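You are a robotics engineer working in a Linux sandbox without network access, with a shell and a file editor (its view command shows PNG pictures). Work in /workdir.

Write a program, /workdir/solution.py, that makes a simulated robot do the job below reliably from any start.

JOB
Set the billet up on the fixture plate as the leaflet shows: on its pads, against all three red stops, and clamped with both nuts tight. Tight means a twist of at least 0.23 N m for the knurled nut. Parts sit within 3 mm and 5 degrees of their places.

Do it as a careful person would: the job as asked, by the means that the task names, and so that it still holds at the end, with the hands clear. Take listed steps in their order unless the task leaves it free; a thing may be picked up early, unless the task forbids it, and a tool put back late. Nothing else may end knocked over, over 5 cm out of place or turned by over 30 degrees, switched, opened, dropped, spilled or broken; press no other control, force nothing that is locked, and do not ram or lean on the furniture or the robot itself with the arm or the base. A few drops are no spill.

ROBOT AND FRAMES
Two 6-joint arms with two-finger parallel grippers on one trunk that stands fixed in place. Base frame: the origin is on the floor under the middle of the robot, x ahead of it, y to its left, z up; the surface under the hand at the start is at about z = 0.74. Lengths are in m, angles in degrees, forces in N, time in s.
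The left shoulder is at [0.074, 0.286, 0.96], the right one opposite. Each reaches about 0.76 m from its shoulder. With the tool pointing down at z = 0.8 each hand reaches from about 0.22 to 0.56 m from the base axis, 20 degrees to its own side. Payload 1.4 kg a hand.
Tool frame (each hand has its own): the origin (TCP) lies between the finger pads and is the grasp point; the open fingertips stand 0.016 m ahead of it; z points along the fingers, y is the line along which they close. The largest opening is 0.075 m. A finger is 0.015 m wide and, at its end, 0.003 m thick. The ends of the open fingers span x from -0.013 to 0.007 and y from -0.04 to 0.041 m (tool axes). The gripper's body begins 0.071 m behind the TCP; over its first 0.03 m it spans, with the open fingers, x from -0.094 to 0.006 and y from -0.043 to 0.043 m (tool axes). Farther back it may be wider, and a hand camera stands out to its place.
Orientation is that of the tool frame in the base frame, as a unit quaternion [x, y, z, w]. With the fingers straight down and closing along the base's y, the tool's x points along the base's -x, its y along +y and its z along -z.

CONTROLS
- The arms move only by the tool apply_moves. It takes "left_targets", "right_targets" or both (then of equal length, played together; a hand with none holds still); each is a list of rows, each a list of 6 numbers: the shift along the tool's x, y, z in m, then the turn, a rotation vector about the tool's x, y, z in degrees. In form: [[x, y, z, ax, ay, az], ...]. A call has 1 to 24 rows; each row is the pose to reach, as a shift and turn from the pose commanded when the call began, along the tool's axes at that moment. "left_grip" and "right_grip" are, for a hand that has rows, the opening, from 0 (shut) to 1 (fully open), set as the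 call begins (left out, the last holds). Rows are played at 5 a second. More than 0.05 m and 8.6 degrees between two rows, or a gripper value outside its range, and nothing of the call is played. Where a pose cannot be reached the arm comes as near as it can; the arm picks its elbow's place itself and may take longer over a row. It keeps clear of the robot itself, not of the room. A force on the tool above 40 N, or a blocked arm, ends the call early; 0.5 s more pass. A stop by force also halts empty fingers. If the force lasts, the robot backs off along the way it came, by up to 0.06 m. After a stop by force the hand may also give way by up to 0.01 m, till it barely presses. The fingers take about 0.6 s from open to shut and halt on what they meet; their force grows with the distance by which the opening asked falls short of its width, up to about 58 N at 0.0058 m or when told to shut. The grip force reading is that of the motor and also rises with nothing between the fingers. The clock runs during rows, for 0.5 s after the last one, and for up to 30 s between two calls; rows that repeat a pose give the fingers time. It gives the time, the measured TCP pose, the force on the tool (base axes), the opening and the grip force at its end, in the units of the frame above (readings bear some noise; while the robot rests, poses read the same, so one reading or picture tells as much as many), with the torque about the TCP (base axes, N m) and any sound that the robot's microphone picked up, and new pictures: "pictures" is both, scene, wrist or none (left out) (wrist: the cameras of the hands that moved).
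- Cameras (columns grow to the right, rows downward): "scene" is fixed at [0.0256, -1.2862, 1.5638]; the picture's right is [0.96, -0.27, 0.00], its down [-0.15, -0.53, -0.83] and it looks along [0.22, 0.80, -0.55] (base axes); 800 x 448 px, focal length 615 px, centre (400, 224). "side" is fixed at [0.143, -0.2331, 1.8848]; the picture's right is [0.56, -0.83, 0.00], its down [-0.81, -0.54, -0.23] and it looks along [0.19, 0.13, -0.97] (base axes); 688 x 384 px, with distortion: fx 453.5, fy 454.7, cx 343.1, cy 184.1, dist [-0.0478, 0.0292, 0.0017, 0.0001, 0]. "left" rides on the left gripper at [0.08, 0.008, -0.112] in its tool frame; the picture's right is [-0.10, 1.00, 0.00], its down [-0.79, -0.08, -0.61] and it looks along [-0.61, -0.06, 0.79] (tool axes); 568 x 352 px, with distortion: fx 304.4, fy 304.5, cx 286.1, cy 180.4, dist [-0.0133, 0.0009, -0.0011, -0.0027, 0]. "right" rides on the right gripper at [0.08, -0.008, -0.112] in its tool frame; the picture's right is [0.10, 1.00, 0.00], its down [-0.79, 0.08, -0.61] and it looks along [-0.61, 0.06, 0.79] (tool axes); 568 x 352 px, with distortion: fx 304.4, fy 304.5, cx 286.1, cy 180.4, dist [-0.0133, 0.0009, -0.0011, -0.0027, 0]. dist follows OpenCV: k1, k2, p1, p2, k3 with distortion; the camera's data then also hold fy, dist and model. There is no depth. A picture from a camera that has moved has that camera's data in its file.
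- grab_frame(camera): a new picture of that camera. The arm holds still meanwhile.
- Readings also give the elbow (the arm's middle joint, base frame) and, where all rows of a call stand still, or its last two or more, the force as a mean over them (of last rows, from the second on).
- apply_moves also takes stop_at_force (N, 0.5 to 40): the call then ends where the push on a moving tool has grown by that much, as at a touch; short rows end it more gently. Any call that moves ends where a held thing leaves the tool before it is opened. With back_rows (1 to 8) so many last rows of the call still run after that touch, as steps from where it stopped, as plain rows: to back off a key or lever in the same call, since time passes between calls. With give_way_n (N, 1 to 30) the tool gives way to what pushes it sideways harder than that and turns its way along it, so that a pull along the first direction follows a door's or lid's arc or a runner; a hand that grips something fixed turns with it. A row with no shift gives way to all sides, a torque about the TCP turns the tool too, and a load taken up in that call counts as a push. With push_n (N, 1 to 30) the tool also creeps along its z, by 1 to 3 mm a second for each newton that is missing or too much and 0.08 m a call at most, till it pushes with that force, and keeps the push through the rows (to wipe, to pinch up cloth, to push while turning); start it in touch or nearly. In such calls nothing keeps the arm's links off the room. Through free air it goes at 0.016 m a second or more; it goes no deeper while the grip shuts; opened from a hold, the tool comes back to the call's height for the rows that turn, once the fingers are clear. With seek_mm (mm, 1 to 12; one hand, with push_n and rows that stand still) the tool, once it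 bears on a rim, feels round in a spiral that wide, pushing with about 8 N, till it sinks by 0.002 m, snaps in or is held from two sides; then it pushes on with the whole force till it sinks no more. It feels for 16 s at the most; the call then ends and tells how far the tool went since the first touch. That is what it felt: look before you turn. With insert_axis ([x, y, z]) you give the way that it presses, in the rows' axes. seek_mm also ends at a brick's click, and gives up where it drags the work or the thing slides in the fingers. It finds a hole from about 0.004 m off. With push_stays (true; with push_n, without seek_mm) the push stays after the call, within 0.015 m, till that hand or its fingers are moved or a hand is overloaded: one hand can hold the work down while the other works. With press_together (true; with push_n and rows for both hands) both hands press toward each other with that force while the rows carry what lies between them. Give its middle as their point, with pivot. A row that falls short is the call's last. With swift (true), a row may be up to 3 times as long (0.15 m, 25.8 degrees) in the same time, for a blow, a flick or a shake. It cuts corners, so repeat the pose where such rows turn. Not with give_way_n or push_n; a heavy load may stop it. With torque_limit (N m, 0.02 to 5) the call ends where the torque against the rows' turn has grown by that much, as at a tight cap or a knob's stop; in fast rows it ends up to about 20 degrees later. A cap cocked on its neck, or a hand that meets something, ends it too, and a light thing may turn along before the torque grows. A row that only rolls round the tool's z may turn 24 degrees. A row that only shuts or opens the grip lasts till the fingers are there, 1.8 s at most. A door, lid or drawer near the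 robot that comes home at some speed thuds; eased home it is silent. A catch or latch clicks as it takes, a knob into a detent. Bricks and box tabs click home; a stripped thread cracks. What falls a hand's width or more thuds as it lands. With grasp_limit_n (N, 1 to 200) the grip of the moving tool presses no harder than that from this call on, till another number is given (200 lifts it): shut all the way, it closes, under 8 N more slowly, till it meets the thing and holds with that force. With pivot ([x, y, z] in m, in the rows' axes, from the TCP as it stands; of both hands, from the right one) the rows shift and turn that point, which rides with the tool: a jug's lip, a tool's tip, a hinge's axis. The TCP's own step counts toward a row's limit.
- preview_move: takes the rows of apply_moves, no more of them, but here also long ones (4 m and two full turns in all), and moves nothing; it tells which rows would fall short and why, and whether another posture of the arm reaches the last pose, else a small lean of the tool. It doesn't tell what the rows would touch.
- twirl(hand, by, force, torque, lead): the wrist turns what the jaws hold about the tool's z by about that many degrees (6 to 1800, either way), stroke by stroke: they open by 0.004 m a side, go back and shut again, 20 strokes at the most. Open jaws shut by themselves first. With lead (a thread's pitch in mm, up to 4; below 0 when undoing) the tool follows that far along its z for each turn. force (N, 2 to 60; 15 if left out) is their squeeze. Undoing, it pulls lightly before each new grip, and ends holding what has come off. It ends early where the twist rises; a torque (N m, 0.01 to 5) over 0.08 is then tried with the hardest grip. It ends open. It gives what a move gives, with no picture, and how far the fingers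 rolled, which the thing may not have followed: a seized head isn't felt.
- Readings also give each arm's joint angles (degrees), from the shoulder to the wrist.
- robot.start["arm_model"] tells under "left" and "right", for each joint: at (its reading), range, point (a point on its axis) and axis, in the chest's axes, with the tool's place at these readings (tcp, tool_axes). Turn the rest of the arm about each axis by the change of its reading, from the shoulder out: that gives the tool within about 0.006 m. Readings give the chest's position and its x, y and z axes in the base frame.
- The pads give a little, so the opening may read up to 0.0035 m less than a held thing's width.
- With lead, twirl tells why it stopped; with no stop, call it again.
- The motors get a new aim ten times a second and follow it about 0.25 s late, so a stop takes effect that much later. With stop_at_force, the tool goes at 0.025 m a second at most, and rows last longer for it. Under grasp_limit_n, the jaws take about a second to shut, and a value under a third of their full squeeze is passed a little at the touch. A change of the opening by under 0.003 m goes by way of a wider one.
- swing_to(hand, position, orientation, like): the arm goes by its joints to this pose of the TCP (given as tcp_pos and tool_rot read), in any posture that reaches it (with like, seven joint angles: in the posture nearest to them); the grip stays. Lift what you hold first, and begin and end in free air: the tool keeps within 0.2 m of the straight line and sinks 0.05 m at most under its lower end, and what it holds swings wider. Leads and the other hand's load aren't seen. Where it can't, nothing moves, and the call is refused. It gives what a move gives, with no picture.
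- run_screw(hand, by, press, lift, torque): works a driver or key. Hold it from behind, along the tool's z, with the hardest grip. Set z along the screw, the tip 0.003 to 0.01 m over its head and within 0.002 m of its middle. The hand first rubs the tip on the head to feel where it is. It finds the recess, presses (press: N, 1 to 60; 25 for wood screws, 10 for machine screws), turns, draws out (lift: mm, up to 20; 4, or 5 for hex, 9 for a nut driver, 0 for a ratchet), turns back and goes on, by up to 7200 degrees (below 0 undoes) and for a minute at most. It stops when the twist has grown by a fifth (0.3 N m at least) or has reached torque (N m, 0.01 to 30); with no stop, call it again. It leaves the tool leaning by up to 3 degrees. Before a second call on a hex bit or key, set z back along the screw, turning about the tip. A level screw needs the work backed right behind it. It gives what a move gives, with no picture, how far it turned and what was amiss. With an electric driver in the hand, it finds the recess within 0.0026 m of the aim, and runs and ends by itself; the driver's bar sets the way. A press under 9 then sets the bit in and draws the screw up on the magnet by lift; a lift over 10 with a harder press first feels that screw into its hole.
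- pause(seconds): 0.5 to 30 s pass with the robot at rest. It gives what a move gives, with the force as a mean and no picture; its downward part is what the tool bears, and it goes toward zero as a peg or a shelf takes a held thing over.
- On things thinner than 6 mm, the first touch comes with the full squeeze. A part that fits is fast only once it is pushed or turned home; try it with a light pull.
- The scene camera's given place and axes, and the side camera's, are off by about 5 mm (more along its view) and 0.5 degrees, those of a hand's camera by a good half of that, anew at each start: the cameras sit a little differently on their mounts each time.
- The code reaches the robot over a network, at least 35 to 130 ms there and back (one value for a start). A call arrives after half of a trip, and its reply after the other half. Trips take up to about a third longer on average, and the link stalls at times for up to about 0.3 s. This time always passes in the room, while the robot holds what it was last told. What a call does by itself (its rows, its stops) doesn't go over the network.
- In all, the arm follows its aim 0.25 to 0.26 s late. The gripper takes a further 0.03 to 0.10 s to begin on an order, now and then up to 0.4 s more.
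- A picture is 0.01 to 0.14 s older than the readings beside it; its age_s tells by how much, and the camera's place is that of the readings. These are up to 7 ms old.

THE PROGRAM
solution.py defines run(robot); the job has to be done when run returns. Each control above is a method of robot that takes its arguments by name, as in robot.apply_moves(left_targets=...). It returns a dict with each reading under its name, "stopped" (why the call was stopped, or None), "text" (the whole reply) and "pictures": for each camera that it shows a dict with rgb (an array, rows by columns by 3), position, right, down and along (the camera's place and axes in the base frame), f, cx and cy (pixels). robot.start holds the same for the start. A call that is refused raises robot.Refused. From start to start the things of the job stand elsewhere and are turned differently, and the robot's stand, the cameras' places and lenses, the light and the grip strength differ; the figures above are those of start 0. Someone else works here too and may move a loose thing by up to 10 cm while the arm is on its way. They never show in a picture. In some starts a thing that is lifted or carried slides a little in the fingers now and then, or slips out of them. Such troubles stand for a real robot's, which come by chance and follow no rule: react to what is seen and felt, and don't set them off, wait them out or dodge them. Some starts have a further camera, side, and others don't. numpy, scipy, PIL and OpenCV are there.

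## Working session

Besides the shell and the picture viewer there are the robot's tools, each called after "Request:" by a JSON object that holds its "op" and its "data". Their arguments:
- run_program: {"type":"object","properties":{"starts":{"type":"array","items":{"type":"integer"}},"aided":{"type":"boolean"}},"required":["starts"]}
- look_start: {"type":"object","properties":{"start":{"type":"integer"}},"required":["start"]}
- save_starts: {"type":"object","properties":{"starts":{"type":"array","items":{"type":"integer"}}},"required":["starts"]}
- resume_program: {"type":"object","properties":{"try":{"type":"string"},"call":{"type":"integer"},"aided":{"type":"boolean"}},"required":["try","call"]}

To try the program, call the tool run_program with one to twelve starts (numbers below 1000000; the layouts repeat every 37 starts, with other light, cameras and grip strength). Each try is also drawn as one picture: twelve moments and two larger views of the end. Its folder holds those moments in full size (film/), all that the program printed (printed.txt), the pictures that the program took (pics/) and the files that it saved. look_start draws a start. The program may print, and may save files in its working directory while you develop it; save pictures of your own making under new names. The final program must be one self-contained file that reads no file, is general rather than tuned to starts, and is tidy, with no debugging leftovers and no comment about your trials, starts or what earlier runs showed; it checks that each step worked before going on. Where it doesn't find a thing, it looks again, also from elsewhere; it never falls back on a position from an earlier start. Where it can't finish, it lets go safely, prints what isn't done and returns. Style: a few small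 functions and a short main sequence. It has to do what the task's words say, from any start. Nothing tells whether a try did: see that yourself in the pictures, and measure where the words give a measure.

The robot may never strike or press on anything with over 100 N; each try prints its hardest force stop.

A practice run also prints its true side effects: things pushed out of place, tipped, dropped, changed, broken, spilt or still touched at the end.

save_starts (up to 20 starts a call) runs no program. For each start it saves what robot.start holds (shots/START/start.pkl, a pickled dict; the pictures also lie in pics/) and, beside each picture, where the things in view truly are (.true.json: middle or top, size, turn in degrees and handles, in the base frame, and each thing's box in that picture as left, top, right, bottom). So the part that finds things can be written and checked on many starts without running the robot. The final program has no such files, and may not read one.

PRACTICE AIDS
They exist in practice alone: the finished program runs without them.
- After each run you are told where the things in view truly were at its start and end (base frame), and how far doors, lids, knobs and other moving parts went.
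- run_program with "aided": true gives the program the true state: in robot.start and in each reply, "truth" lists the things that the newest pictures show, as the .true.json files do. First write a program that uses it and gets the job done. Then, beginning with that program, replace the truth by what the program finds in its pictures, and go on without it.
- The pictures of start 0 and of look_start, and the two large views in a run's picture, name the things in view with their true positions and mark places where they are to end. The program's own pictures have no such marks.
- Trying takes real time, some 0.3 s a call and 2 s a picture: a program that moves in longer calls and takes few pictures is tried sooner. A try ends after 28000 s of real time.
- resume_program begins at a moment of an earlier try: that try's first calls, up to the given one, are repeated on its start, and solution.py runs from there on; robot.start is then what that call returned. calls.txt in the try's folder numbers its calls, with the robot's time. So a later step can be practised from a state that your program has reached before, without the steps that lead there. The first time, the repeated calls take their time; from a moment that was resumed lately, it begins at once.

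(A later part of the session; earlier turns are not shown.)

```bash
cd /workdir && cat src/a_geom.py src/b_view.py src/c_arm.py
```

```text
import functools
import itertools

import cv2
import numpy as np
from scipy.linalg import null_space
from scipy.optimize import least_squares
from scipy.spatial import ConvexHull
from scipy.spatial.transform import Rotation

# ---------------------------------------------------------------- geometry

UP = np.array([0.0, 0.0, 1.0])


def turn(axis, degrees):
    """Rotation matrix about the x, y or z axis."""
    c, s = np.cos(np.radians(degrees)), np.sin(np.radians(degrees))
    i, j = {"x": (1, 2), "y": (2, 0), "z": (0, 1)}[axis]
    m = np.eye(3)
    m[i, i], m[i, j], m[j, i], m[j, j] = c, -s, s, c
    return m


def pose(position=(0, 0, 0), rotation=np.eye(3)):
    m = np.eye(4)
    m[:3, :3], m[:3, 3] = rotation, position
    return m


def twist(v):
    """Pose from a shift (m) and a rotation vector (degrees)."""
    return pose(v[:3], cv2.Rodrigues(np.radians(v[3:6]))[0])


def untwist(m):
    return np.r_[m[:3, 3], Rotation.from_matrix(m[:3, :3]).as_rotvec(degrees=True)]


def inv(m):
    return pose(-m[:3, :3].T @ m[:3, 3], m[:3, :3].T)


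def apply(m, points):
    return np.asarray(points, float) @ m[:3, :3].T + m[:3, 3]


def raised(m, height):
    return pose(UP * height) @ m


def heading(v):
    return np.degrees(np.arctan2(v[1], v[0]))


def wrap(degrees):
    return (degrees + 180) % 360 - 180


def pointing(yaw, pitch=0.0, roll=0.0):
    """Tool axes: fingers down, the camera facing `yaw`, the fingertips swung ahead by `pitch`."""
    return turn("z", yaw) @ turn("x", roll) @ turn("y", 180 - pitch)


# ---------------------------------------------------------------- arm kinematics

UPPER_ARM, FOREARM, ELBOW_BEND = 0.264, np.hypot(0.245, 0.06), np.degrees(np.arctan2(0.06, 0.245))
WRIST, HAND = 0.0736, np.array([0.044, 0.0, 0.1665])
JOINT_LOW = np.array([-140, -80, 18, -85, -85, -114])
JOINT_HIGH = np.array([140, 115, 165, 86, 85, 114])


def forward(base, q):
    """Tool pose at the joint angles q."""
    slope = np.radians([q[1], q[1] + q[2] - ELBOW_BEND, q[1] + q[2] + q[3]])
    links = np.array([UPPER_ARM, FOREARM, WRIST])
    wrist = base + turn("z", q[0]) @ [0.02 + links @ np.sin(slope), 0, links @ np.cos(slope)]
    axes = turn("z", q[0]) @ turn("y", q[1] + q[2] + q[3]) @ turn("x", q[4]) @ turn("z", q[5])
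    return pose(wrist + axes @ HAND, axes)


def inverse(base, tool):
    """Joint angles for a tool pose; the elbow's angle falls under its range when out of reach."""
    wrist = tool[:3, 3] - tool[:3, :3] @ HAND - base
    swing = heading(wrist)
    axes = turn("z", -swing) @ tool[:3, :3]
    slope = np.arctan2(axes[0, 2], axes[2, 2]) % (2 * np.pi)
    out = np.hypot(*wrist[:2]) - 0.02 - WRIST * np.sin(slope)
    up = wrist[2] - WRIST * np.cos(slope)
    cosine = (out**2 + up**2 - UPPER_ARM**2 - FOREARM**2) / (2 * UPPER_ARM * FOREARM)
    bend = np.arccos(np.clip(cosine, -1, 1))
    lift = np.degrees(np.arctan2(out, up) - np.arctan2(FOREARM * np.sin(bend), UPPER_ARM + FOREARM * np.cos(bend)))
    elbow = np.degrees(bend) + ELBOW_BEND - 1000 * max(cosine - 1, 0)
    return np.array([swing, lift, elbow, np.degrees(slope) - lift - elbow,
                     -np.degrees(np.arcsin(axes[1, 2])), heading(axes[1, 1::-1])])


# ---------------------------------------------------------------- pictures and the plate

TABLE, PLATE_TOP, PITCH = 0.74, 0.765, 0.02
PAD_HOLES = [(0.0, -0.04), (0.02, 0.04), (-0.02, 0.04)]
STOP_HOLES = [(0.04, -0.04), (0.04, 0.02), (0.0, 0.06)]
HEEL_HOLES = [(0.0, -0.12), (0.0, 0.12)]
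STUDS = [(0.0, -0.08), (0.0, 0.08)]
BOLTS = list(itertools.product((-0.06, 0.06), (-0.14, 0.14)))
GRID = [(round(i * PITCH, 2), round(j * PITCH, 2)) for i in range(-3, 4) for j in range(-7, 8)]
PLUGS = np.array([p for p in GRID if p not in PAD_HOLES + STOP_HOLES + HEEL_HOLES + STUDS + BOLTS])


def blur(image, sigma):
    return cv2.GaussianBlur(image, (0, 0), sigma)


class View:
    """One undistorted picture with the pose of its camera."""

    def __init__(self, picture):
        self.lens = np.array([[picture["f"], 0, picture["cx"]], [0, picture.get("fy", picture["f"]), picture["cy"]], [0, 0, 1.0]])
        self.rgb = cv2.undistort(np.ascontiguousarray(picture["rgb"]), self.lens, np.array(picture.get("dist", np.zeros(5)), float))
        axes = Rotation.from_matrix(np.transpose([picture["right"], picture["down"], picture["along"]]))
        self.pose = pose(picture["position"], axes.as_matrix())
        red, green, blue = cv2.split(np.log(self.rgb.astype(np.float32) + 12))
        self.light, self.green, self.warm = (red + green + blue) / 3, green - (red + blue) / 2, red - blue

    @property
    def eye(self):
        return self.pose[:3, 3]

    def slopes(self):
        """How light and colour change along the picture's columns and rows."""
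        image = blur(self.rgb.astype(np.float32) + 12, 0.8)
        around = blur(image, 2.5)
        mixes = np.float32([[1 / 3, 1 / 3, 1 / 3], [-1.25, 2.5, -1.25], [1.5, 0, -1.5]])
        return [cv2.Sobel(image, -1, *axis, scale=1 / 8) / around @ mixes.T for axis in ((1, 0), (0, 1))]

    def project(self, points, camera=None):
        local = apply(inv(self.pose if camera is None else camera), points) @ self.lens.T
        return local[..., :2] / np.maximum(local[..., 2:], 1e-3)

    def at_height(self, pixels, z):
        """Where the rays through these pixels meet the level z."""
        rays = np.insert(np.asarray(pixels, float), 2, 1, axis=-1) @ np.linalg.inv(self.lens).T @ self.pose[:3, :3].T
        return self.pose[:3, 3] + rays * (z - self.pose[2, 3]) / np.minimum(rays[..., 2:], -1e-3)

    def flat(self, image, frame, half, step, camera=None):
        """The image as it lies on the x-y plane of `frame`; NaN where the camera does not see it."""
        m = inv(self.pose if camera is None else camera) @ frame
        warp = self.lens @ m[:3, [1, 0, 3]] @ [[step, 0, -half[1]], [0, step, -half[0]], [0, 0, 1]]
        rows, columns = (round(2 * h / step) + 1 for h in half)
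        out = cv2.warpPerspective(image, warp, (columns, rows), flags=cv2.INTER_LINEAR | cv2.WARP_INVERSE_MAP, borderValue=np.nan)
        out[warp[2, 0] * np.arange(columns) + warp[2, 1] * np.arange(rows)[:, None] + warp[2, 2] < 0.01] = np.nan
        return out


def guess_plate(view):
    """Rough pose of the plate from its pattern of plugs and rings, and how well that matched."""
    step, centre, half = 0.002, np.array([0.42, -0.05, PLATE_TOP]), np.array([0.26, 0.36])
    warm = np.nan_to_num(view.flat(view.warm, pose(centre), half, step))
    warm = np.clip(blur(warm, 1.5) - blur(warm, 5), -0.1, 0.3)
    found = []
    for yaw in range(-24, 25, 3):
        pattern = np.zeros((121, 181), np.float32)
        for points, value, radius in ((PLUGS, -0.15, 2), (PAD_HOLES + STOP_HOLES, 1, 4)):
            for x, y in np.array(points) @ turn("z", yaw)[:2, :2].T / step:
                cv2.circle(pattern, (round(y) + 90, round(x) + 60), radius, value, -1)
        match = cv2.filter2D(warm, -1, blur(pattern, 1.5) - blur(pattern, 5))
        spot = np.array(np.unravel_index(match.argmax(), match.shape)) * step - half
        found.append((match.max(), pose(centre + [*spot, 0], turn("z", yaw))))
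    return max(found, key=lambda f: f[0])


def find_plugs(view, plate, camera, search):
    """The blue plugs seen within `search` of where they are expected: their places and pixels."""
    step, half = 0.0005, np.array([0.08, 0.16])
    cold = -view.flat(view.warm, plate, half, step, camera)
    radius = np.hypot(*np.mgrid[-16:17, -16:17]) * step
    disc, area = np.clip((0.00475 - radius) / step, 0, 1), 1.0 * (radius < 0.008)
    rim = area * (radius > 0.005)
    hidden = cv2.filter2D(np.isnan(cold).astype(np.float32), -1, area) > 0.5
    cold = blur(np.nan_to_num(cold), 1.5)
    match = cv2.filter2D(cold, -1, disc / disc.sum() - rim / rim.sum())
    mean, square = (cv2.filter2D(c, -1, area / area.sum()) for c in (cold, cold**2))
    clean = ~hidden & (match > 0.03) & (match**2 > 2.5 * (square - mean**2))
    n, places, seen = round(search / step), [], []
    for plug in PLUGS:
        i, j = np.round((plug + half) / step).astype(int)
        window = match[i - n:i + n + 1, j - n:j + n + 1]
        a, b = np.unravel_index(window.argmax(), window.shape)
        if 0 < a < 2 * n and 0 < b < 2 * n and clean[i + a - n, j + b - n]:
            peak = [(s[0] - s[2]) / (2 * (s[0] - 2 * s[1] + s[2]) - 1e-9) for s in (window[a - 1:a + 2, b], window[a, b - 1:b + 2])]
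            places.append([*plug, 0])
            seen.append([*(plug + (np.array([a, b]) - n + peak) * step), 0])
    places, seen = (apply(plate, np.reshape(p, (-1, 3))) for p in (places, seen))
    return places, view.project(seen, camera)


def sight_plate(view, plate, searches=(0.006, 0.003), doubt=(0.003, 0.5)):
    """The camera's pose as the plate's plugs tell it, and their number; (None, 0) with too few."""
    pivot = pose([0, 0, 0.14])
    camera = lambda v: view.pose @ pivot @ twist(v) @ inv(pivot)
    change, scale = np.zeros(6), np.repeat(doubt, 3)
    for search in searches:
        places, pixels = find_plugs(view, plate, camera(change), search)
        if len(places) < 6:
            return None, 0
        for noise in (1.5, 0.3):
            fit = least_squares(lambda v: np.r_[(view.project(places, camera(v)) - pixels).ravel() / noise, v / scale],
                                change, loss="cauchy", x_scale=scale, ftol=1e-4)
            change = fit.x
    good = np.sum(np.hypot(*fit.fun[:-6].reshape(-1, 2).T) < 2.5)
    return (camera(change), good) if good >= max(6, 0.7 * len(places)) else (None, 0)


# ---------------------------------------------------------------- one arm

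FULL_OPENING = 0.075
BACKLASH = np.array([0.13, 0.02, 0.01, 0.02, 0.06, 0.07])
MODEL_GUESS = np.r_[np.zeros(6), 0.45, 0.3, 0.7, -0.2, np.zeros(6)]
MODEL_DOUBT = np.r_[[3.0] * 6, [0.25] * 4, [0.004] * 3, [0.4] * 3]
FINGERTIPS = np.array([[0.0057, -0.0387, 0.0153], [0.0057, 0.0387, 0.0153]])


class Trouble(Exception):
    """A step did not work."""


def joint_errors(q, model):
    """How far the joints truly stand from their readings: fixed offsets, and sag under the arm's weight."""
    loads = np.sin(np.radians([q[1], q[1] + q[2] - ELBOW_BEND, q[1] + q[2] + q[3], q[4]]))
    return model[:6] + np.r_[0, model[6:10] * loads, 0]


class Arm:
    """An arm with its hand and camera. Poses are true ones: `model` leads from the readings to them."""

    def __init__(self, robot, side):
        self.robot, self.side = robot, side
        self.base = np.array([0.06, 0.3 if side == "left" else -0.3, 0.96])
        self.model, self.sightings, self.tips = MODEL_GUESS, [], None
        self.q, self.lag, self.bias = np.zeros(6), np.zeros(6), np.zeros(6)
        self.note(robot.start)
        self.aim, self.home, self.parked = self.read, self.polar(-35, 0.25, 1.0, 10), False
        self.mount = inv(self.read) @ View(robot.start["pictures"][side]).pose

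    def note(self, reply):
        self.reply = reply
        self.read = pose(self.reading("tcp_pos"), Rotation.from_quat(self.reading("tool_rot")).as_matrix())
        q = inverse(self.base, self.read)
        self.q, self.lag = q, np.clip(self.lag + q - self.q, -BACKLASH, BACKLASH)
        return reply

    def reading(self, name):
        return self.reply[f"{self.side}_{name}"]

    def polar(self, inward, radius, height, pitch):
        """A pose of the tool at this angle toward the robot's middle and this distance from the arm's base."""
        yaw = -inward * np.sign(self.base[1])
        return pose(self.base * [1, 1, 0] + turn("z", yaw) @ [radius, 0, height], pointing(yaw, pitch))

    def tool_at(self, q, model):
        return forward(self.base, q + joint_errors(q, model))

    def mount_of(self, model):
        return pose(model[10:13]) @ self.mount @ twist(np.r_[0, 0, 0, model[13:]])

    @property
    def tool(self):
        return self.tool_at(self.q - self.lag, self.model)

    def joints(self, tool):
        """The readings at which the tool is at this pose."""
        q = inverse(self.base, tool)
        return q - joint_errors(q - self.model[:6], self.model)

    def room(self, tool):
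        """Degrees by which the tightest joint is within its range at this pose."""
        q = self.joints(tool)
        return min(np.min(q - JOINT_LOW), np.min(JOINT_HIGH - q))

    def play(self, path, opening=None, **options):
        """Runs through these joint angles in one call; tells whether it got to the end."""
        aims = [forward(self.base, q + self.bias) for q in path]
        options[f"{self.side}_targets"] = [untwist(inv(self.aim) @ aim).tolist() for aim in aims]
        if opening is not None:
            options[f"{self.side}_grip"] = min(opening / FULL_OPENING, 1.0)
        reply = self.note(self.robot.apply_moves(**options))
        arrived = not reply["stopped"] and "out of reach" not in reply["text"]
        self.aim = aims[-1] if arrived else self.read
        return arrived

    @property
    def goal(self):
        """The joint angles that were last asked for."""
        return inverse(self.base, self.aim) - self.bias

    @property
    def target(self):
        return self.tool_at(self.goal, self.model)

    def glide(self, tools, step=0.035, **options):
        """Passes through these poses at an even pace of `step` a row."""
        path = np.array([self.goal] + [self.joints(tool) for tool in tools])
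        tools = [forward(self.base, q) for q in path]
        moves = np.array([untwist(inv(a) @ b) for a, b in zip(tools, tools[1:])])
        way = np.r_[0, np.cumsum(np.maximum(np.linalg.norm(moves[:, :3], axis=1) / step, np.linalg.norm(moves[:, 3:], axis=1) / 6))]
        marks = np.linspace(0, way[-1], int(way[-1]) + 2)[1:]
        rows = np.transpose([np.interp(marks, way, joint) for joint in path.T])
        return all(self.play(rows[i:i + 24], **options) for i in range(0, len(rows), 24))

    def within_reach(self, tool):
        """The same place, with the fingers swung outward as far as the joints' ranges demand."""
        outward = turn("z", heading(tool[:3, 3] - self.base))
        for lean in range(0, 60):
            leaning = pose(tool[:3, 3], outward @ turn("y", -lean) @ outward.T @ tool[:3, :3])
            if self.room(leaning) > 0:
                return leaning
        return tool

    def line(self, tool, step=0.01, **options):
        """Moves the tool straight to a pose."""
        start = self.target
        way = untwist(inv(start) @ tool)
        return self.glide([self.within_reach(start @ twist(way * k)) for k in np.linspace(0, 1, 7)[1:]], step, **options)

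    def arc(self, start, end):
        """The poses between two others as the joints turn evenly, never under the lower of the two."""
        first, last, floor = self.joints(start), self.joints(end), min(start[2, 3], end[2, 3])
        tools = [self.tool_at(q, self.model) for q in np.linspace(first, last, int(np.abs(last - first).max() / 4) + 2)]
        return [self.within_reach(raised(tool, max(floor - tool[2, 3], 0))) for tool in tools[1:]]

    def swing(self, tool):
        return self.glide(self.arc(self.target, self.within_reach(tool)))

    def settle(self, tool, tolerance=0.0008, tries=5):
        """Corrects the aim until the soft joints have come to this pose; gives the distance left."""
        goal = self.joints(tool)
        for attempt in range(tries + 1):
            miss = np.linalg.norm(self.tool[:3, 3] - tool[:3, 3])
            log(settle=attempt, side=self.side, err=self.goal * 0 + goal - (self.q - self.lag), cmd=self.goal + self.bias, q=self.q, miss=(self.tool - tool)[:3, 3], tol=tolerance)
            if miss < tolerance or attempt == tries:
                return miss
            self.bias = np.clip(self.goal + self.bias - (self.q - self.lag), -2.5, 2.5)
            self.play([goal, goal])

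    def grip(self, opening, **options):
        self.play([self.goal] * 3, opening, **options)

    def holds(self, width):
        return -0.0045 < self.reading("opening") - width < 0.002 and self.reading("grip_force") > 5

    def look(self):
        self.play([self.goal], pictures="wrist")
        view = View(self.reply["pictures"][self.side])
        view.arm, view.q, view.opening = self, self.q - self.lag, self.reading("opening")
        return self.locate(view)

    def locate(self, view):
        view.tool = self.tool_at(view.q, self.model)
        view.pose = view.tool @ self.mount_of(self.model)
        return view

    def sight(self, view, plate, searches, doubt):
        """Keeps the view for calibrating if it shows the plate well."""
        camera, plugs = sight_plate(view, plate, searches, doubt)
        if plugs >= 20:
            self.sightings.append((view, inv(plate) @ camera))


# ---------------------------------------------------------------- calibration on the plate

def find_fingertips(views, mount):
    """Pixels of the two open fingertips: all else differs from view to view."""
    image = np.percentile([view.rgb.mean(axis=2) for view in views], 70, axis=0).astype(np.float32)
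    tips = []
    for tip in FINGERTIPS:
        end, root = views[0].project([tip, tip + [0, 0.003 * np.sign(tip[1]), -0.036]], mount)
        corner = np.round(end).astype(int) - 24
        window = cv2.resize(image[corner[1]:corner[1] + 48, corner[0]:corner[0] + 48], None, fx=4, fy=4, interpolation=cv2.INTER_CUBIC)
        dark = (np.argwhere(window < np.mean(np.percentile(window, [5, 70])))[:, ::-1] + 0.5) / 4 - 0.5 + corner
        reach = dark @ (end - root) / np.linalg.norm(end - root)
        tips.append(dark[reach > reach.max() - 2].mean(axis=0))
    return np.array(tips)


def calibrate(arms, plate):
    """Fits both arms' models and the plate's pose to the sightings; gives that pose."""
    pivot, noise = pose([0, 0, 0.14]), np.repeat([0.0008, 0.15], 3)
    plate_at = lambda x: pose([x[0], x[1], PLATE_TOP], turn("z", x[2]))

    def misfit(x):
        parts = []
        for arm, model in zip(arms, x[3:].reshape(2, -1)):
            mount = arm.mount_of(model)
            parts += [untwist(inv(plate_at(x) @ seen @ pivot) @ arm.tool_at(view.q, model) @ mount @ pivot) / noise
                      for view, seen in arm.sightings]
            parts += [(arm.sightings[0][0].project(FINGERTIPS, mount) - arm.tips).ravel() / 0.7, (model - MODEL_GUESS) / MODEL_DOUBT]
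        return np.concatenate(parts)

    x = np.r_[plate[:2, 3], heading(plate[:, 0]), MODEL_GUESS, MODEL_GUESS]
    for scale in (20, 2):
        x = least_squares(misfit, x, x_scale=np.r_[0.01, 0.01, 2, MODEL_DOUBT, MODEL_DOUBT], loss="soft_l1", f_scale=scale, ftol=1e-3).x
    for arm, model in zip(arms, x[3:].reshape(2, -1)):
        arm.model = model
    return plate_at(x)
```

```bash
cd /workdir && cat src/d_shapes.py src/e_fit.py src/f_parts.py src/g_find.py
```

```text
# ---------------------------------------------------------------- shapes

class Solid:
    """A convex body (corners in mm): its bounding planes, and points along its edges with the faces that meet there."""

    def __init__(self, corners):
        hull = ConvexHull(np.array(corners) / 1000)
        self.corners, self.planes = hull.points[hull.vertices], np.unique(hull.equations.round(6), axis=0)
        edges = []
        for i, j in zip(np.repeat(np.arange(hull.nsimplex), 3), hull.neighbors.ravel()):
            normals = hull.equations[[i, j], :3]
            if i < j and normals[0] @ normals[1] < 0.9999:
                a, b = hull.points[np.intersect1d(hull.simplices[i], hull.simplices[j])]
                n = max(round(np.linalg.norm(b - a) / 0.003), 1)
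                edges += [[a + (b - a) * (k + 0.5) / n, (b - a) / n, *normals] for k in range(n)]
        self.edges, self.faces = np.array(edges), hull.points[hull.simplices]

    def skin(self, pitch):
        """Points all over the surface."""
        points = []
        for face in self.faces:
            n = int(np.linalg.norm(face - np.roll(face, 1, axis=0), axis=1).max() / pitch) + 1
            points += [np.array([i, j, n - i - j]) / n @ face for i in range(n + 1) for j in range(n + 1 - i)]
        return np.array(points)[np.unique(np.round(np.array(points) * 2 / pitch), axis=0, return_index=True)[1]]

    def distance(self, points):
        """About how far the points lie outside the body."""
        return np.max(points @ self.planes[:, :3].T + self.planes[:, 3], axis=-1)

    def hides(self, points, eye, margin):
        """Which points the body, grown by the margin, hides from the eye."""
        depth, rate = points @ self.planes[:, :3].T + self.planes[:, 3] - margin, (eye - points) @ self.planes[:, :3].T + 1e-12
        crossing = -depth / rate
        return np.where(rate < 0, crossing, 0).max(axis=1, initial=0) < np.where(rate > 0, crossing, 1).min(axis=1)


def rod(diameter, low, high, stretch=0, x=0, y=0):
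    """An upright cylinder at x, y, or a slot if stretched along x."""
    ring = [(np.cos(a), np.sin(a)) for a in np.radians(np.arange(7.5, 360, 15))]
    return Solid([(x + (diameter * c + stretch * np.sign(c)) / 2, y + diameter * s / 2, z) for c, s in ring for z in (low, high)])


def block(xs, ys, zs):
    return Solid(list(itertools.product(xs, ys, zs)))


FINGER_SIDE = [(6.5, 16, 3), (-4.5, 14, 3), (-21.5, -8, 7), (7, -12, 7.5)], [(-21.5, -8, 7), (7, -12, 7.5), (-47.5, -46, 22), (-70, -62, 25), (9, -62, 25)]
FINGERS = {side: [Solid([(x, side * y, z) for x, z, thick in part for y in (0, thick)]) for part in FINGER_SIDE] for side in (-1, 1)}
PALM = [block((-94, 10), (-50, 50), (-165, -68)), block((-70, 9), (-62, 62), (-85, -60))]
CAMERA = block((58, 100), (-24, 24), (-140, -98))


def hand_solids(opening):
    """The hand's bodies, each with its shift in the tool frame."""
    return [(solid, np.array([0, side * opening / 2, 0])) for side in FINGERS for solid in FINGERS[side]] + [(solid, np.zeros(3)) for solid in PALM]


@functools.lru_cache(maxsize=64)
def hand_mask(view):
    """0 where the hand covers the picture, else 1."""
    mask = np.ones(view.light.shape, np.uint8)
    for solid, shift in hand_solids(view.opening):
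        corners = np.maximum(solid.corners + shift, [-1, -1, -0.1])
        cv2.fillConvexPoly(mask, cv2.convexHull(view.project(apply(view.tool, corners)).astype(np.int32)), 0)
    return cv2.erode(mask, np.ones((9, 9), np.uint8))


# ---------------------------------------------------------------- fitting a shape to the edges in pictures

def outline(shape, place, view, blockers):
    """Points on the edges that the view shows of the shape, and each one's extent in the picture."""
    points, along, *normals = np.concatenate([solid.edges for solid in shape]).transpose(1, 0, 2)
    eye = apply(inv(place), view.eye)
    first, second = (np.sum(normal * (eye - points), axis=1) > 0 for normal in normals)
    keep = (first != second) | (first & (np.sum(normals[0] * normals[1], axis=1) < 0.96))
    points, along = apply(place, points[keep]), along[keep] @ place[:3, :3].T
    pixels = view.project(points)
    keep = np.all((pixels > 6) & (pixels < np.array(view.light.shape[::-1]) - 6), axis=1)
    hand = [(solid, view.tool @ pose(shift), 0.0006) for solid, shift in hand_solids(view.opening)]
    for solid, where, margin in [(solid, place, -0.0003) for solid in shape] + [(*b, -0.0003) for b in blockers] + hand:
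        keep &= ~solid.hides(apply(inv(where), points), apply(inv(where), view.eye), margin)
    return points[keep], (view.project(points + along) - pixels)[keep]


def edge_evidence(view, points, extents):
    """For each set of points, how clearly an edge runs through them in the given directions."""
    pixels = view.project(points).astype(np.float32)
    dx, dy = (cv2.remap(slope, pixels, None, cv2.INTER_LINEAR) for slope in view.slopes)
    lengths = np.linalg.norm(extents, axis=1)
    tx, ty = (extents / lengths[:, None]).astype(np.float32).T[..., None]
    across, along = (np.sqrt(np.einsum("ijk,ijk->ij", v, v)) for v in (dx * ty - dy * tx, dx * tx + dy * ty))
    return np.log((across + 0.015) / (0.7 * along + 0.02)) @ lengths / lengths.sum()


def fit(shape, place, view, pivot, shifts, turns=(), blockers=()):
    """The shift and the turn about `pivot`, within those given, that best fit the edges; and how clear these are."""
    points, extents = outline(shape, place, view, blockers)
    freedoms, best = np.array([np.r_[s, 0, 0, 0] for s in shifts] + [np.r_[0, 0, 0, t] for t in turns]), 0
    if np.linalg.norm(extents, axis=1).sum() < 20:
        return np.zeros(6), 0.0
    random = np.random.default_rng(0)
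    for reach in (1, 0.3, 0.15, 0.08, 0.04, 0.02):
        trials = np.clip(best + reach * random.uniform(-1, 1, (100 * len(freedoms) ** 2 if reach == 1 else 60, len(freedoms))), -1, 1)
        trials[0] = best
        moves = trials @ freedoms
        turned = (points - pivot) @ Rotation.from_rotvec(-moves[:, 3:], degrees=True).as_matrix()
        scores = edge_evidence(view, turned + pivot + moves[:, None, :3], extents)
        k = np.argmax(scores - 0.03 * np.sum(trials**2, axis=1))
        best = trials[k]
    return moves[k], scores[k]


def moved(place, pivot, move):
    return pose(pivot) @ twist(move) @ pose(-pivot) @ place


def measure(kind, place, views, reach, slack=(0.02, 0.02, 0.002), blockers=()):
    """Fits a part in each view. Gives the place where the lines of sight meet, and each view's score for clear edges there."""
    middle = apply(place, [0, 0, kind.height / 2])
    turns = [] if kind.round and abs(place[2, 2]) > 0.7 else [UP * reach * (1500 if kind.round else 700)]
    planes = np.array([null_space([middle - view.eye]).T for view in views])
    moves, scores = map(np.array, zip(*(fit(kind.shape, place, view, middle, reach * plane, turns, blockers) for view, plane in zip(views, planes))))
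    across, misses = planes.transpose(0, 2, 1) @ planes, 0
    errors = np.array([0.05 * np.sum((view.eye - middle) ** 2) for view in views])
    for _ in range(6):
        weights = np.maximum(scores, 0.01) ** 2 / (errors**2 + misses**2)
        firmness = np.diag(np.power(slack, -2)) + np.tensordot(weights, across, 1)
        shift = np.linalg.solve(firmness, np.einsum("i,ijk,ik->j", weights, across, moves[:, :3]))
        misses = np.linalg.norm(np.einsum("ijk,ik->ij", across, moves[:, :3] - shift), axis=1)
    spin = np.average(moves[:, 3:], axis=0, weights=weights)
    return moved(place, middle, np.r_[shift, spin]), scores * np.exp(-(misses / (0.003 + errors)) ** 2)


# ---------------------------------------------------------------- the parts and their seats

class Kind:
    """A kind of part; its frame is at the middle of its underside. Sizes are given in mm.

    width: between the fingers; low: height of the fingertips on it; along: where on its x it may be gripped;
    entry: how far over its seat it first has to fit; drop: how far over its seat it is let go;
    seats: x, y, z and turn on the plate; spins: the turns that leave it the same.
    """

    def __init__(self, name, shape, width=0, low=0, entry=0, seats=(), spins=range(0, 360, 15), along=(0,), drop=0, squeeze=25):
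        self.name, self.shape, self.spins, self.along, self.squeeze = name, shape, spins, along, squeeze
        self.width, self.low, self.entry, self.drop = np.array([width, low, entry, drop]) / 1000
        self.seats = [pose([x, y, z / 1000], turn("z", yaw)) for x, y, z, yaw in seats]
        self.height = max(solid.corners[:, 2].max() for solid in shape)
        self.round = len(spins) > 2


def peg(name, width, height, low, holes):
    return Kind(name, [rod(8, 0, 13), rod(width, 13, height)], width, low, 13, [(*hole, -13, 0) for hole in holes])


STRAP_SIDE = [(-47, 0), (47, 0), (47, 4.5), (32.5, 12), (-47, 12)]
PAD = peg("pad", 16, 27, 17, PAD_HOLES)
STOP = peg("stop", 16, 45, 28, STOP_HOLES)
PILLAR = peg("heel pillar", 20, 57, 39, HEEL_HOLES)
BILLET = Kind("billet", [block((-52, 52), (-28, 28), (0, 30))], 56, 14, 18, [(0.004, 0, 14, 90)], (0, 180), squeeze=200)
STRAP = Kind("strap", [Solid([(x, y, z) for x, z in STRAP_SIDE for y in (-13, 13)]), rod(9, 12, 12.1, 4, 5.5)], 26, 2.5, 26,
             [(0, -0.0855, 44, 90), (0, 0.0855, 44, -90)], (0,), along=(-3, -28, 22), squeeze=40)
WASHER = Kind("washer", [rod(23, 0, 5), rod(9.5, 5, 5.1)], 23, -2, 14, [(*stud, 56, 0) for stud in STUDS], drop=4)
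NUT = Kind("nut", [rod(16, 0, 10), rod(29.5, 10, 20), rod(8.5, 20, 20.1)], 29.5, 8, 9, [(*stud, 61, 0) for stud in STUDS], squeeze=200)
PEGS = PAD, STOP, PILLAR
STEPS = PAD, STOP, BILLET, PILLAR, STRAP, WASHER, NUT

RACK = Kind("rack", [block((-70, 70), (-70, 70), (0, 20))], 140, 0, 0, [(x, y, 7, 0) for x in (-0.05, 0, 0.05) for y in (-0.05, 0, 0.05)], (0, 180))
STAND = Kind("washer stand", [block((-50, 50), (-22, 22), (0, 6))], 44, 0, 0, [(x, 0, 18, 0) for x in (-0.028, 0.028)], (0, 180))
PLATE = Kind("plate", [block((-75, 75), (-155, 155), (-25, 0))]
             + [rod(size, 0, top, y=1000 * y) for _, y in STUDS for size, top in ((15, 7), (8, 70))])
LEAFLET = Kind("leaflet", [block((15 * k - 4, 200), (-215, 215), (0, 26 * k + 20)) for k in range(11)])
TRUNK = Kind("trunk", [block((-100, 168), (-500, 500), (600, 853))] + [rod(100, 800, 1100, x=60, y=y) for y in (-300, 300)])


# ---------------------------------------------------------------- finding the parts

class Thing:
    def __init__(self, kind, place, score=0.0):
        self.kind, self.place, self.score, self.seated = kind, place, score, False

    @property
    def centre(self):
        return apply(self.place, [0, 0, self.kind.height / 2])

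    def covers(self, point, margin=0.0):
        """Whether the thing lies at, over or under this point."""
        column = apply(inv(self.place), [[*point[:2], z] for z in np.arange(TABLE, TABLE + 0.12, 0.003)])
        return any(solid.distance(column).min() < margin for solid in self.kind.shape)


def ramp(value, zero, one):
    return np.clip((value - zero) / (one - zero), 0, 1)


def table_colour(views):
    """Light, green and warmth of the table top as one camera shows it."""
    pixels = np.concatenate([np.dstack([v.light, v.green, v.warm])[10:120:8, 100:460:8].reshape(-1, 3) for v in views])
    return np.median(pixels[pixels[:, 1] > np.percentile(pixels[:, 1], 70) - 0.03], axis=0)


def colour_maps(view):
    """How far each pixel has each of the parts' colours; NaN on the hand."""
    light, green, warm = (blur(c, 0.8) - t for c, t in zip((view.light, view.green, view.warm), view.arm.table))
    grey = ramp(green, -0.03, -0.09) * ramp(np.abs(warm + 0.02), 0.22, 0.14)
    maps = {"yellow": ramp(warm, 0.3, 0.55) * ramp(green, -0.15, -0.05), "red": ramp(green, -0.2, -0.35) * ramp(warm, 0.3, 0.6),
            "wood": ramp(np.abs(warm - 0.27), 0.17, 0.1) * ramp(np.abs(green + 0.05), 0.1, 0.06),
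            "dark": grey * ramp(light, -0.1, -0.4), "grey": grey, "pale": ramp(green, -0.03, -0.07)}
    return {name: np.where(hand_mask(view) > 0, image, np.nan).astype(np.float32) for name, image in maps.items()}


def mosaic(views, colour, centre, half, step):
    """A map of one colour on the level of `centre`, mostly from the views that are nearest."""
    total = weights = 0
    x, y = (np.linspace(c - h, c + h, round(2 * h / step) + 1, dtype=np.float32) for c, h in zip(centre, half))
    for view in views:
        if not hasattr(view, "colours"):
            view.colours = colour_maps(view)
        image, eye = view.flat(view.colours[colour], pose(centre), half, step), view.eye.astype(np.float32)
        weight = np.isfinite(image) / ((x[:, None] - eye[0]) ** 2 + (y - eye[1]) ** 2 + 0.06) ** 4
        total, weights = total + weight * np.nan_to_num(image), weights + weight
    return total / (weights + 1)


def patches(views, colour, size, centre, half, count, least=0.2):
    """The best matches for a level patch of that colour and size, with their strength."""
    step, band = 0.002, 0.004 + min(size) / 6
    image, n = mosaic(views, colour, centre, half, step), round((np.hypot(*size) / 2 + band) / step)
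    grid, yaws, matches = np.dstack(np.mgrid[-n:n + 1, -n:n + 1]) * step, range(0, 180, 6) if max(size) > 0.03 else [0], []
    for yaw in yaws:
        beyond = np.max(np.abs(grid @ turn("z", yaw)[:2, :2]) - np.divide(size, 2), axis=2) if len(yaws) > 1 else np.linalg.norm(grid, axis=2) - size[0] / 2
        inside, around = beyond < 0, (beyond > step / 2) & (beyond < band + step / 2)
        matches.append(cv2.filter2D(image, -1, inside / inside.sum() - around / around.sum()))
    best, found = np.max(matches, axis=0), []
    while len(found) < count and best.max() > least:
        i, j = np.unravel_index(best.argmax(), best.shape)
        yaw = yaws[np.argmax([match[i, j] for match in matches])]
        found.append((best.max(), pose(centre + [i * step - half[0], j * step - half[1], 0], turn("z", yaw))))
        cv2.circle(best, (int(j), int(i)), round((0.5 * size[0] + 0.4 * size[1]) / step), 0, -1)
    return found


def best_views(views, kind, place, count=4):
    """The nearest views that show the thing clear of the hand."""
    corners, good = apply(place, np.concatenate([solid.corners for solid in kind.shape])), []
    for view in sorted(views, key=lambda v: np.linalg.norm(v.eye - place[:3, 3])):
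        pixels = view.project(corners).astype(np.float32)[None]
        if len(good) < count and cv2.remap(hand_mask(view), pixels, None, cv2.INTER_NEAREST).mean() > (0.7 if kind.round else 0.5):
            good.append(view)
    return good


def postures(kind, spot, lying):
    """The ways in which a part may rest at this spot."""
    if lying:
        head = pose([-(kind.height + 0.013) / 2, 0, kind.width / 2], turn("y", 90))
        return [spot @ pose(rotation=turn("z", yaw)) @ head for yaw in range(0, 360, 24 if kind is PAD else 180)]
    upright = [spot @ pose(rotation=turn("z", yaw)) for yaw in ((0, 180) if kind is STRAP else (0,))]
    return upright + [raised(spot, kind.height) @ pose(rotation=turn("y", 180))] * (kind in (PAD, NUT))


SIGNS = {  # for each way of resting: lying or not, and the colour, size and height of the patch that it shows
    RACK: [(False, "wood", (0.14, 0.14), 0.02)],
    STAND: [(False, "wood", (0.1, 0.044), 0.006)],
    BILLET: [(False, "grey", (0.104, 0.056), 0.03)],
    STRAP: [(False, "dark", (0.094, 0.026), 0.009)],
    NUT: [(False, "yellow", (0.03, 0.03), 0.017)],
    STOP: [(False, "red", (0.016, 0.016), 0.038), (True, "red", (0.032, 0.016), 0.008)],
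    PAD: [(False, "yellow", (0.016, 0.016), 0.022), (True, "yellow", (0.016, 0.016), 0.008)],
    WASHER: [(False, "grey", (0.024, 0.024), 0.005)],
    PILLAR: [(False, "grey", (0.02, 0.02), 0.057), (True, "grey", (0.044, 0.016), 0.016)],
}


def find_leaflet(views, plate):
    """The leaflet's place, from its pale lower edge beyond the plate."""
    step, half, centre = 0.004, np.array([0.3, 0.45]), np.r_[plate[:2, 3] + [0.3, 0], TABLE]
    image, grid, found = mosaic(views, "pale", centre, half, step), np.dstack(np.mgrid[-60:61, -60:61]) * step, []
    for yaw in range(-30, 31, 2):
        x, y = (grid @ turn("z", yaw)[:2, :2]).transpose(2, 0, 1)
        inside, around = (x > 0) & (x < 0.03) & (abs(y) < 0.21), (abs(x) < 0.03) & (abs(y) < 0.235)
        match = cv2.filter2D(image, -1, (2.0 * inside - around) / inside.sum())[35:115]
        i, j = np.unravel_index(match.argmax(), match.shape)
        found.append((match.max(), pose(centre + [(i + 35) * step - half[0], j * step - half[1], 0], turn("z", yaw))))
    return Thing(LEAFLET, *max(found, key=lambda f: f[0])[::-1])
```

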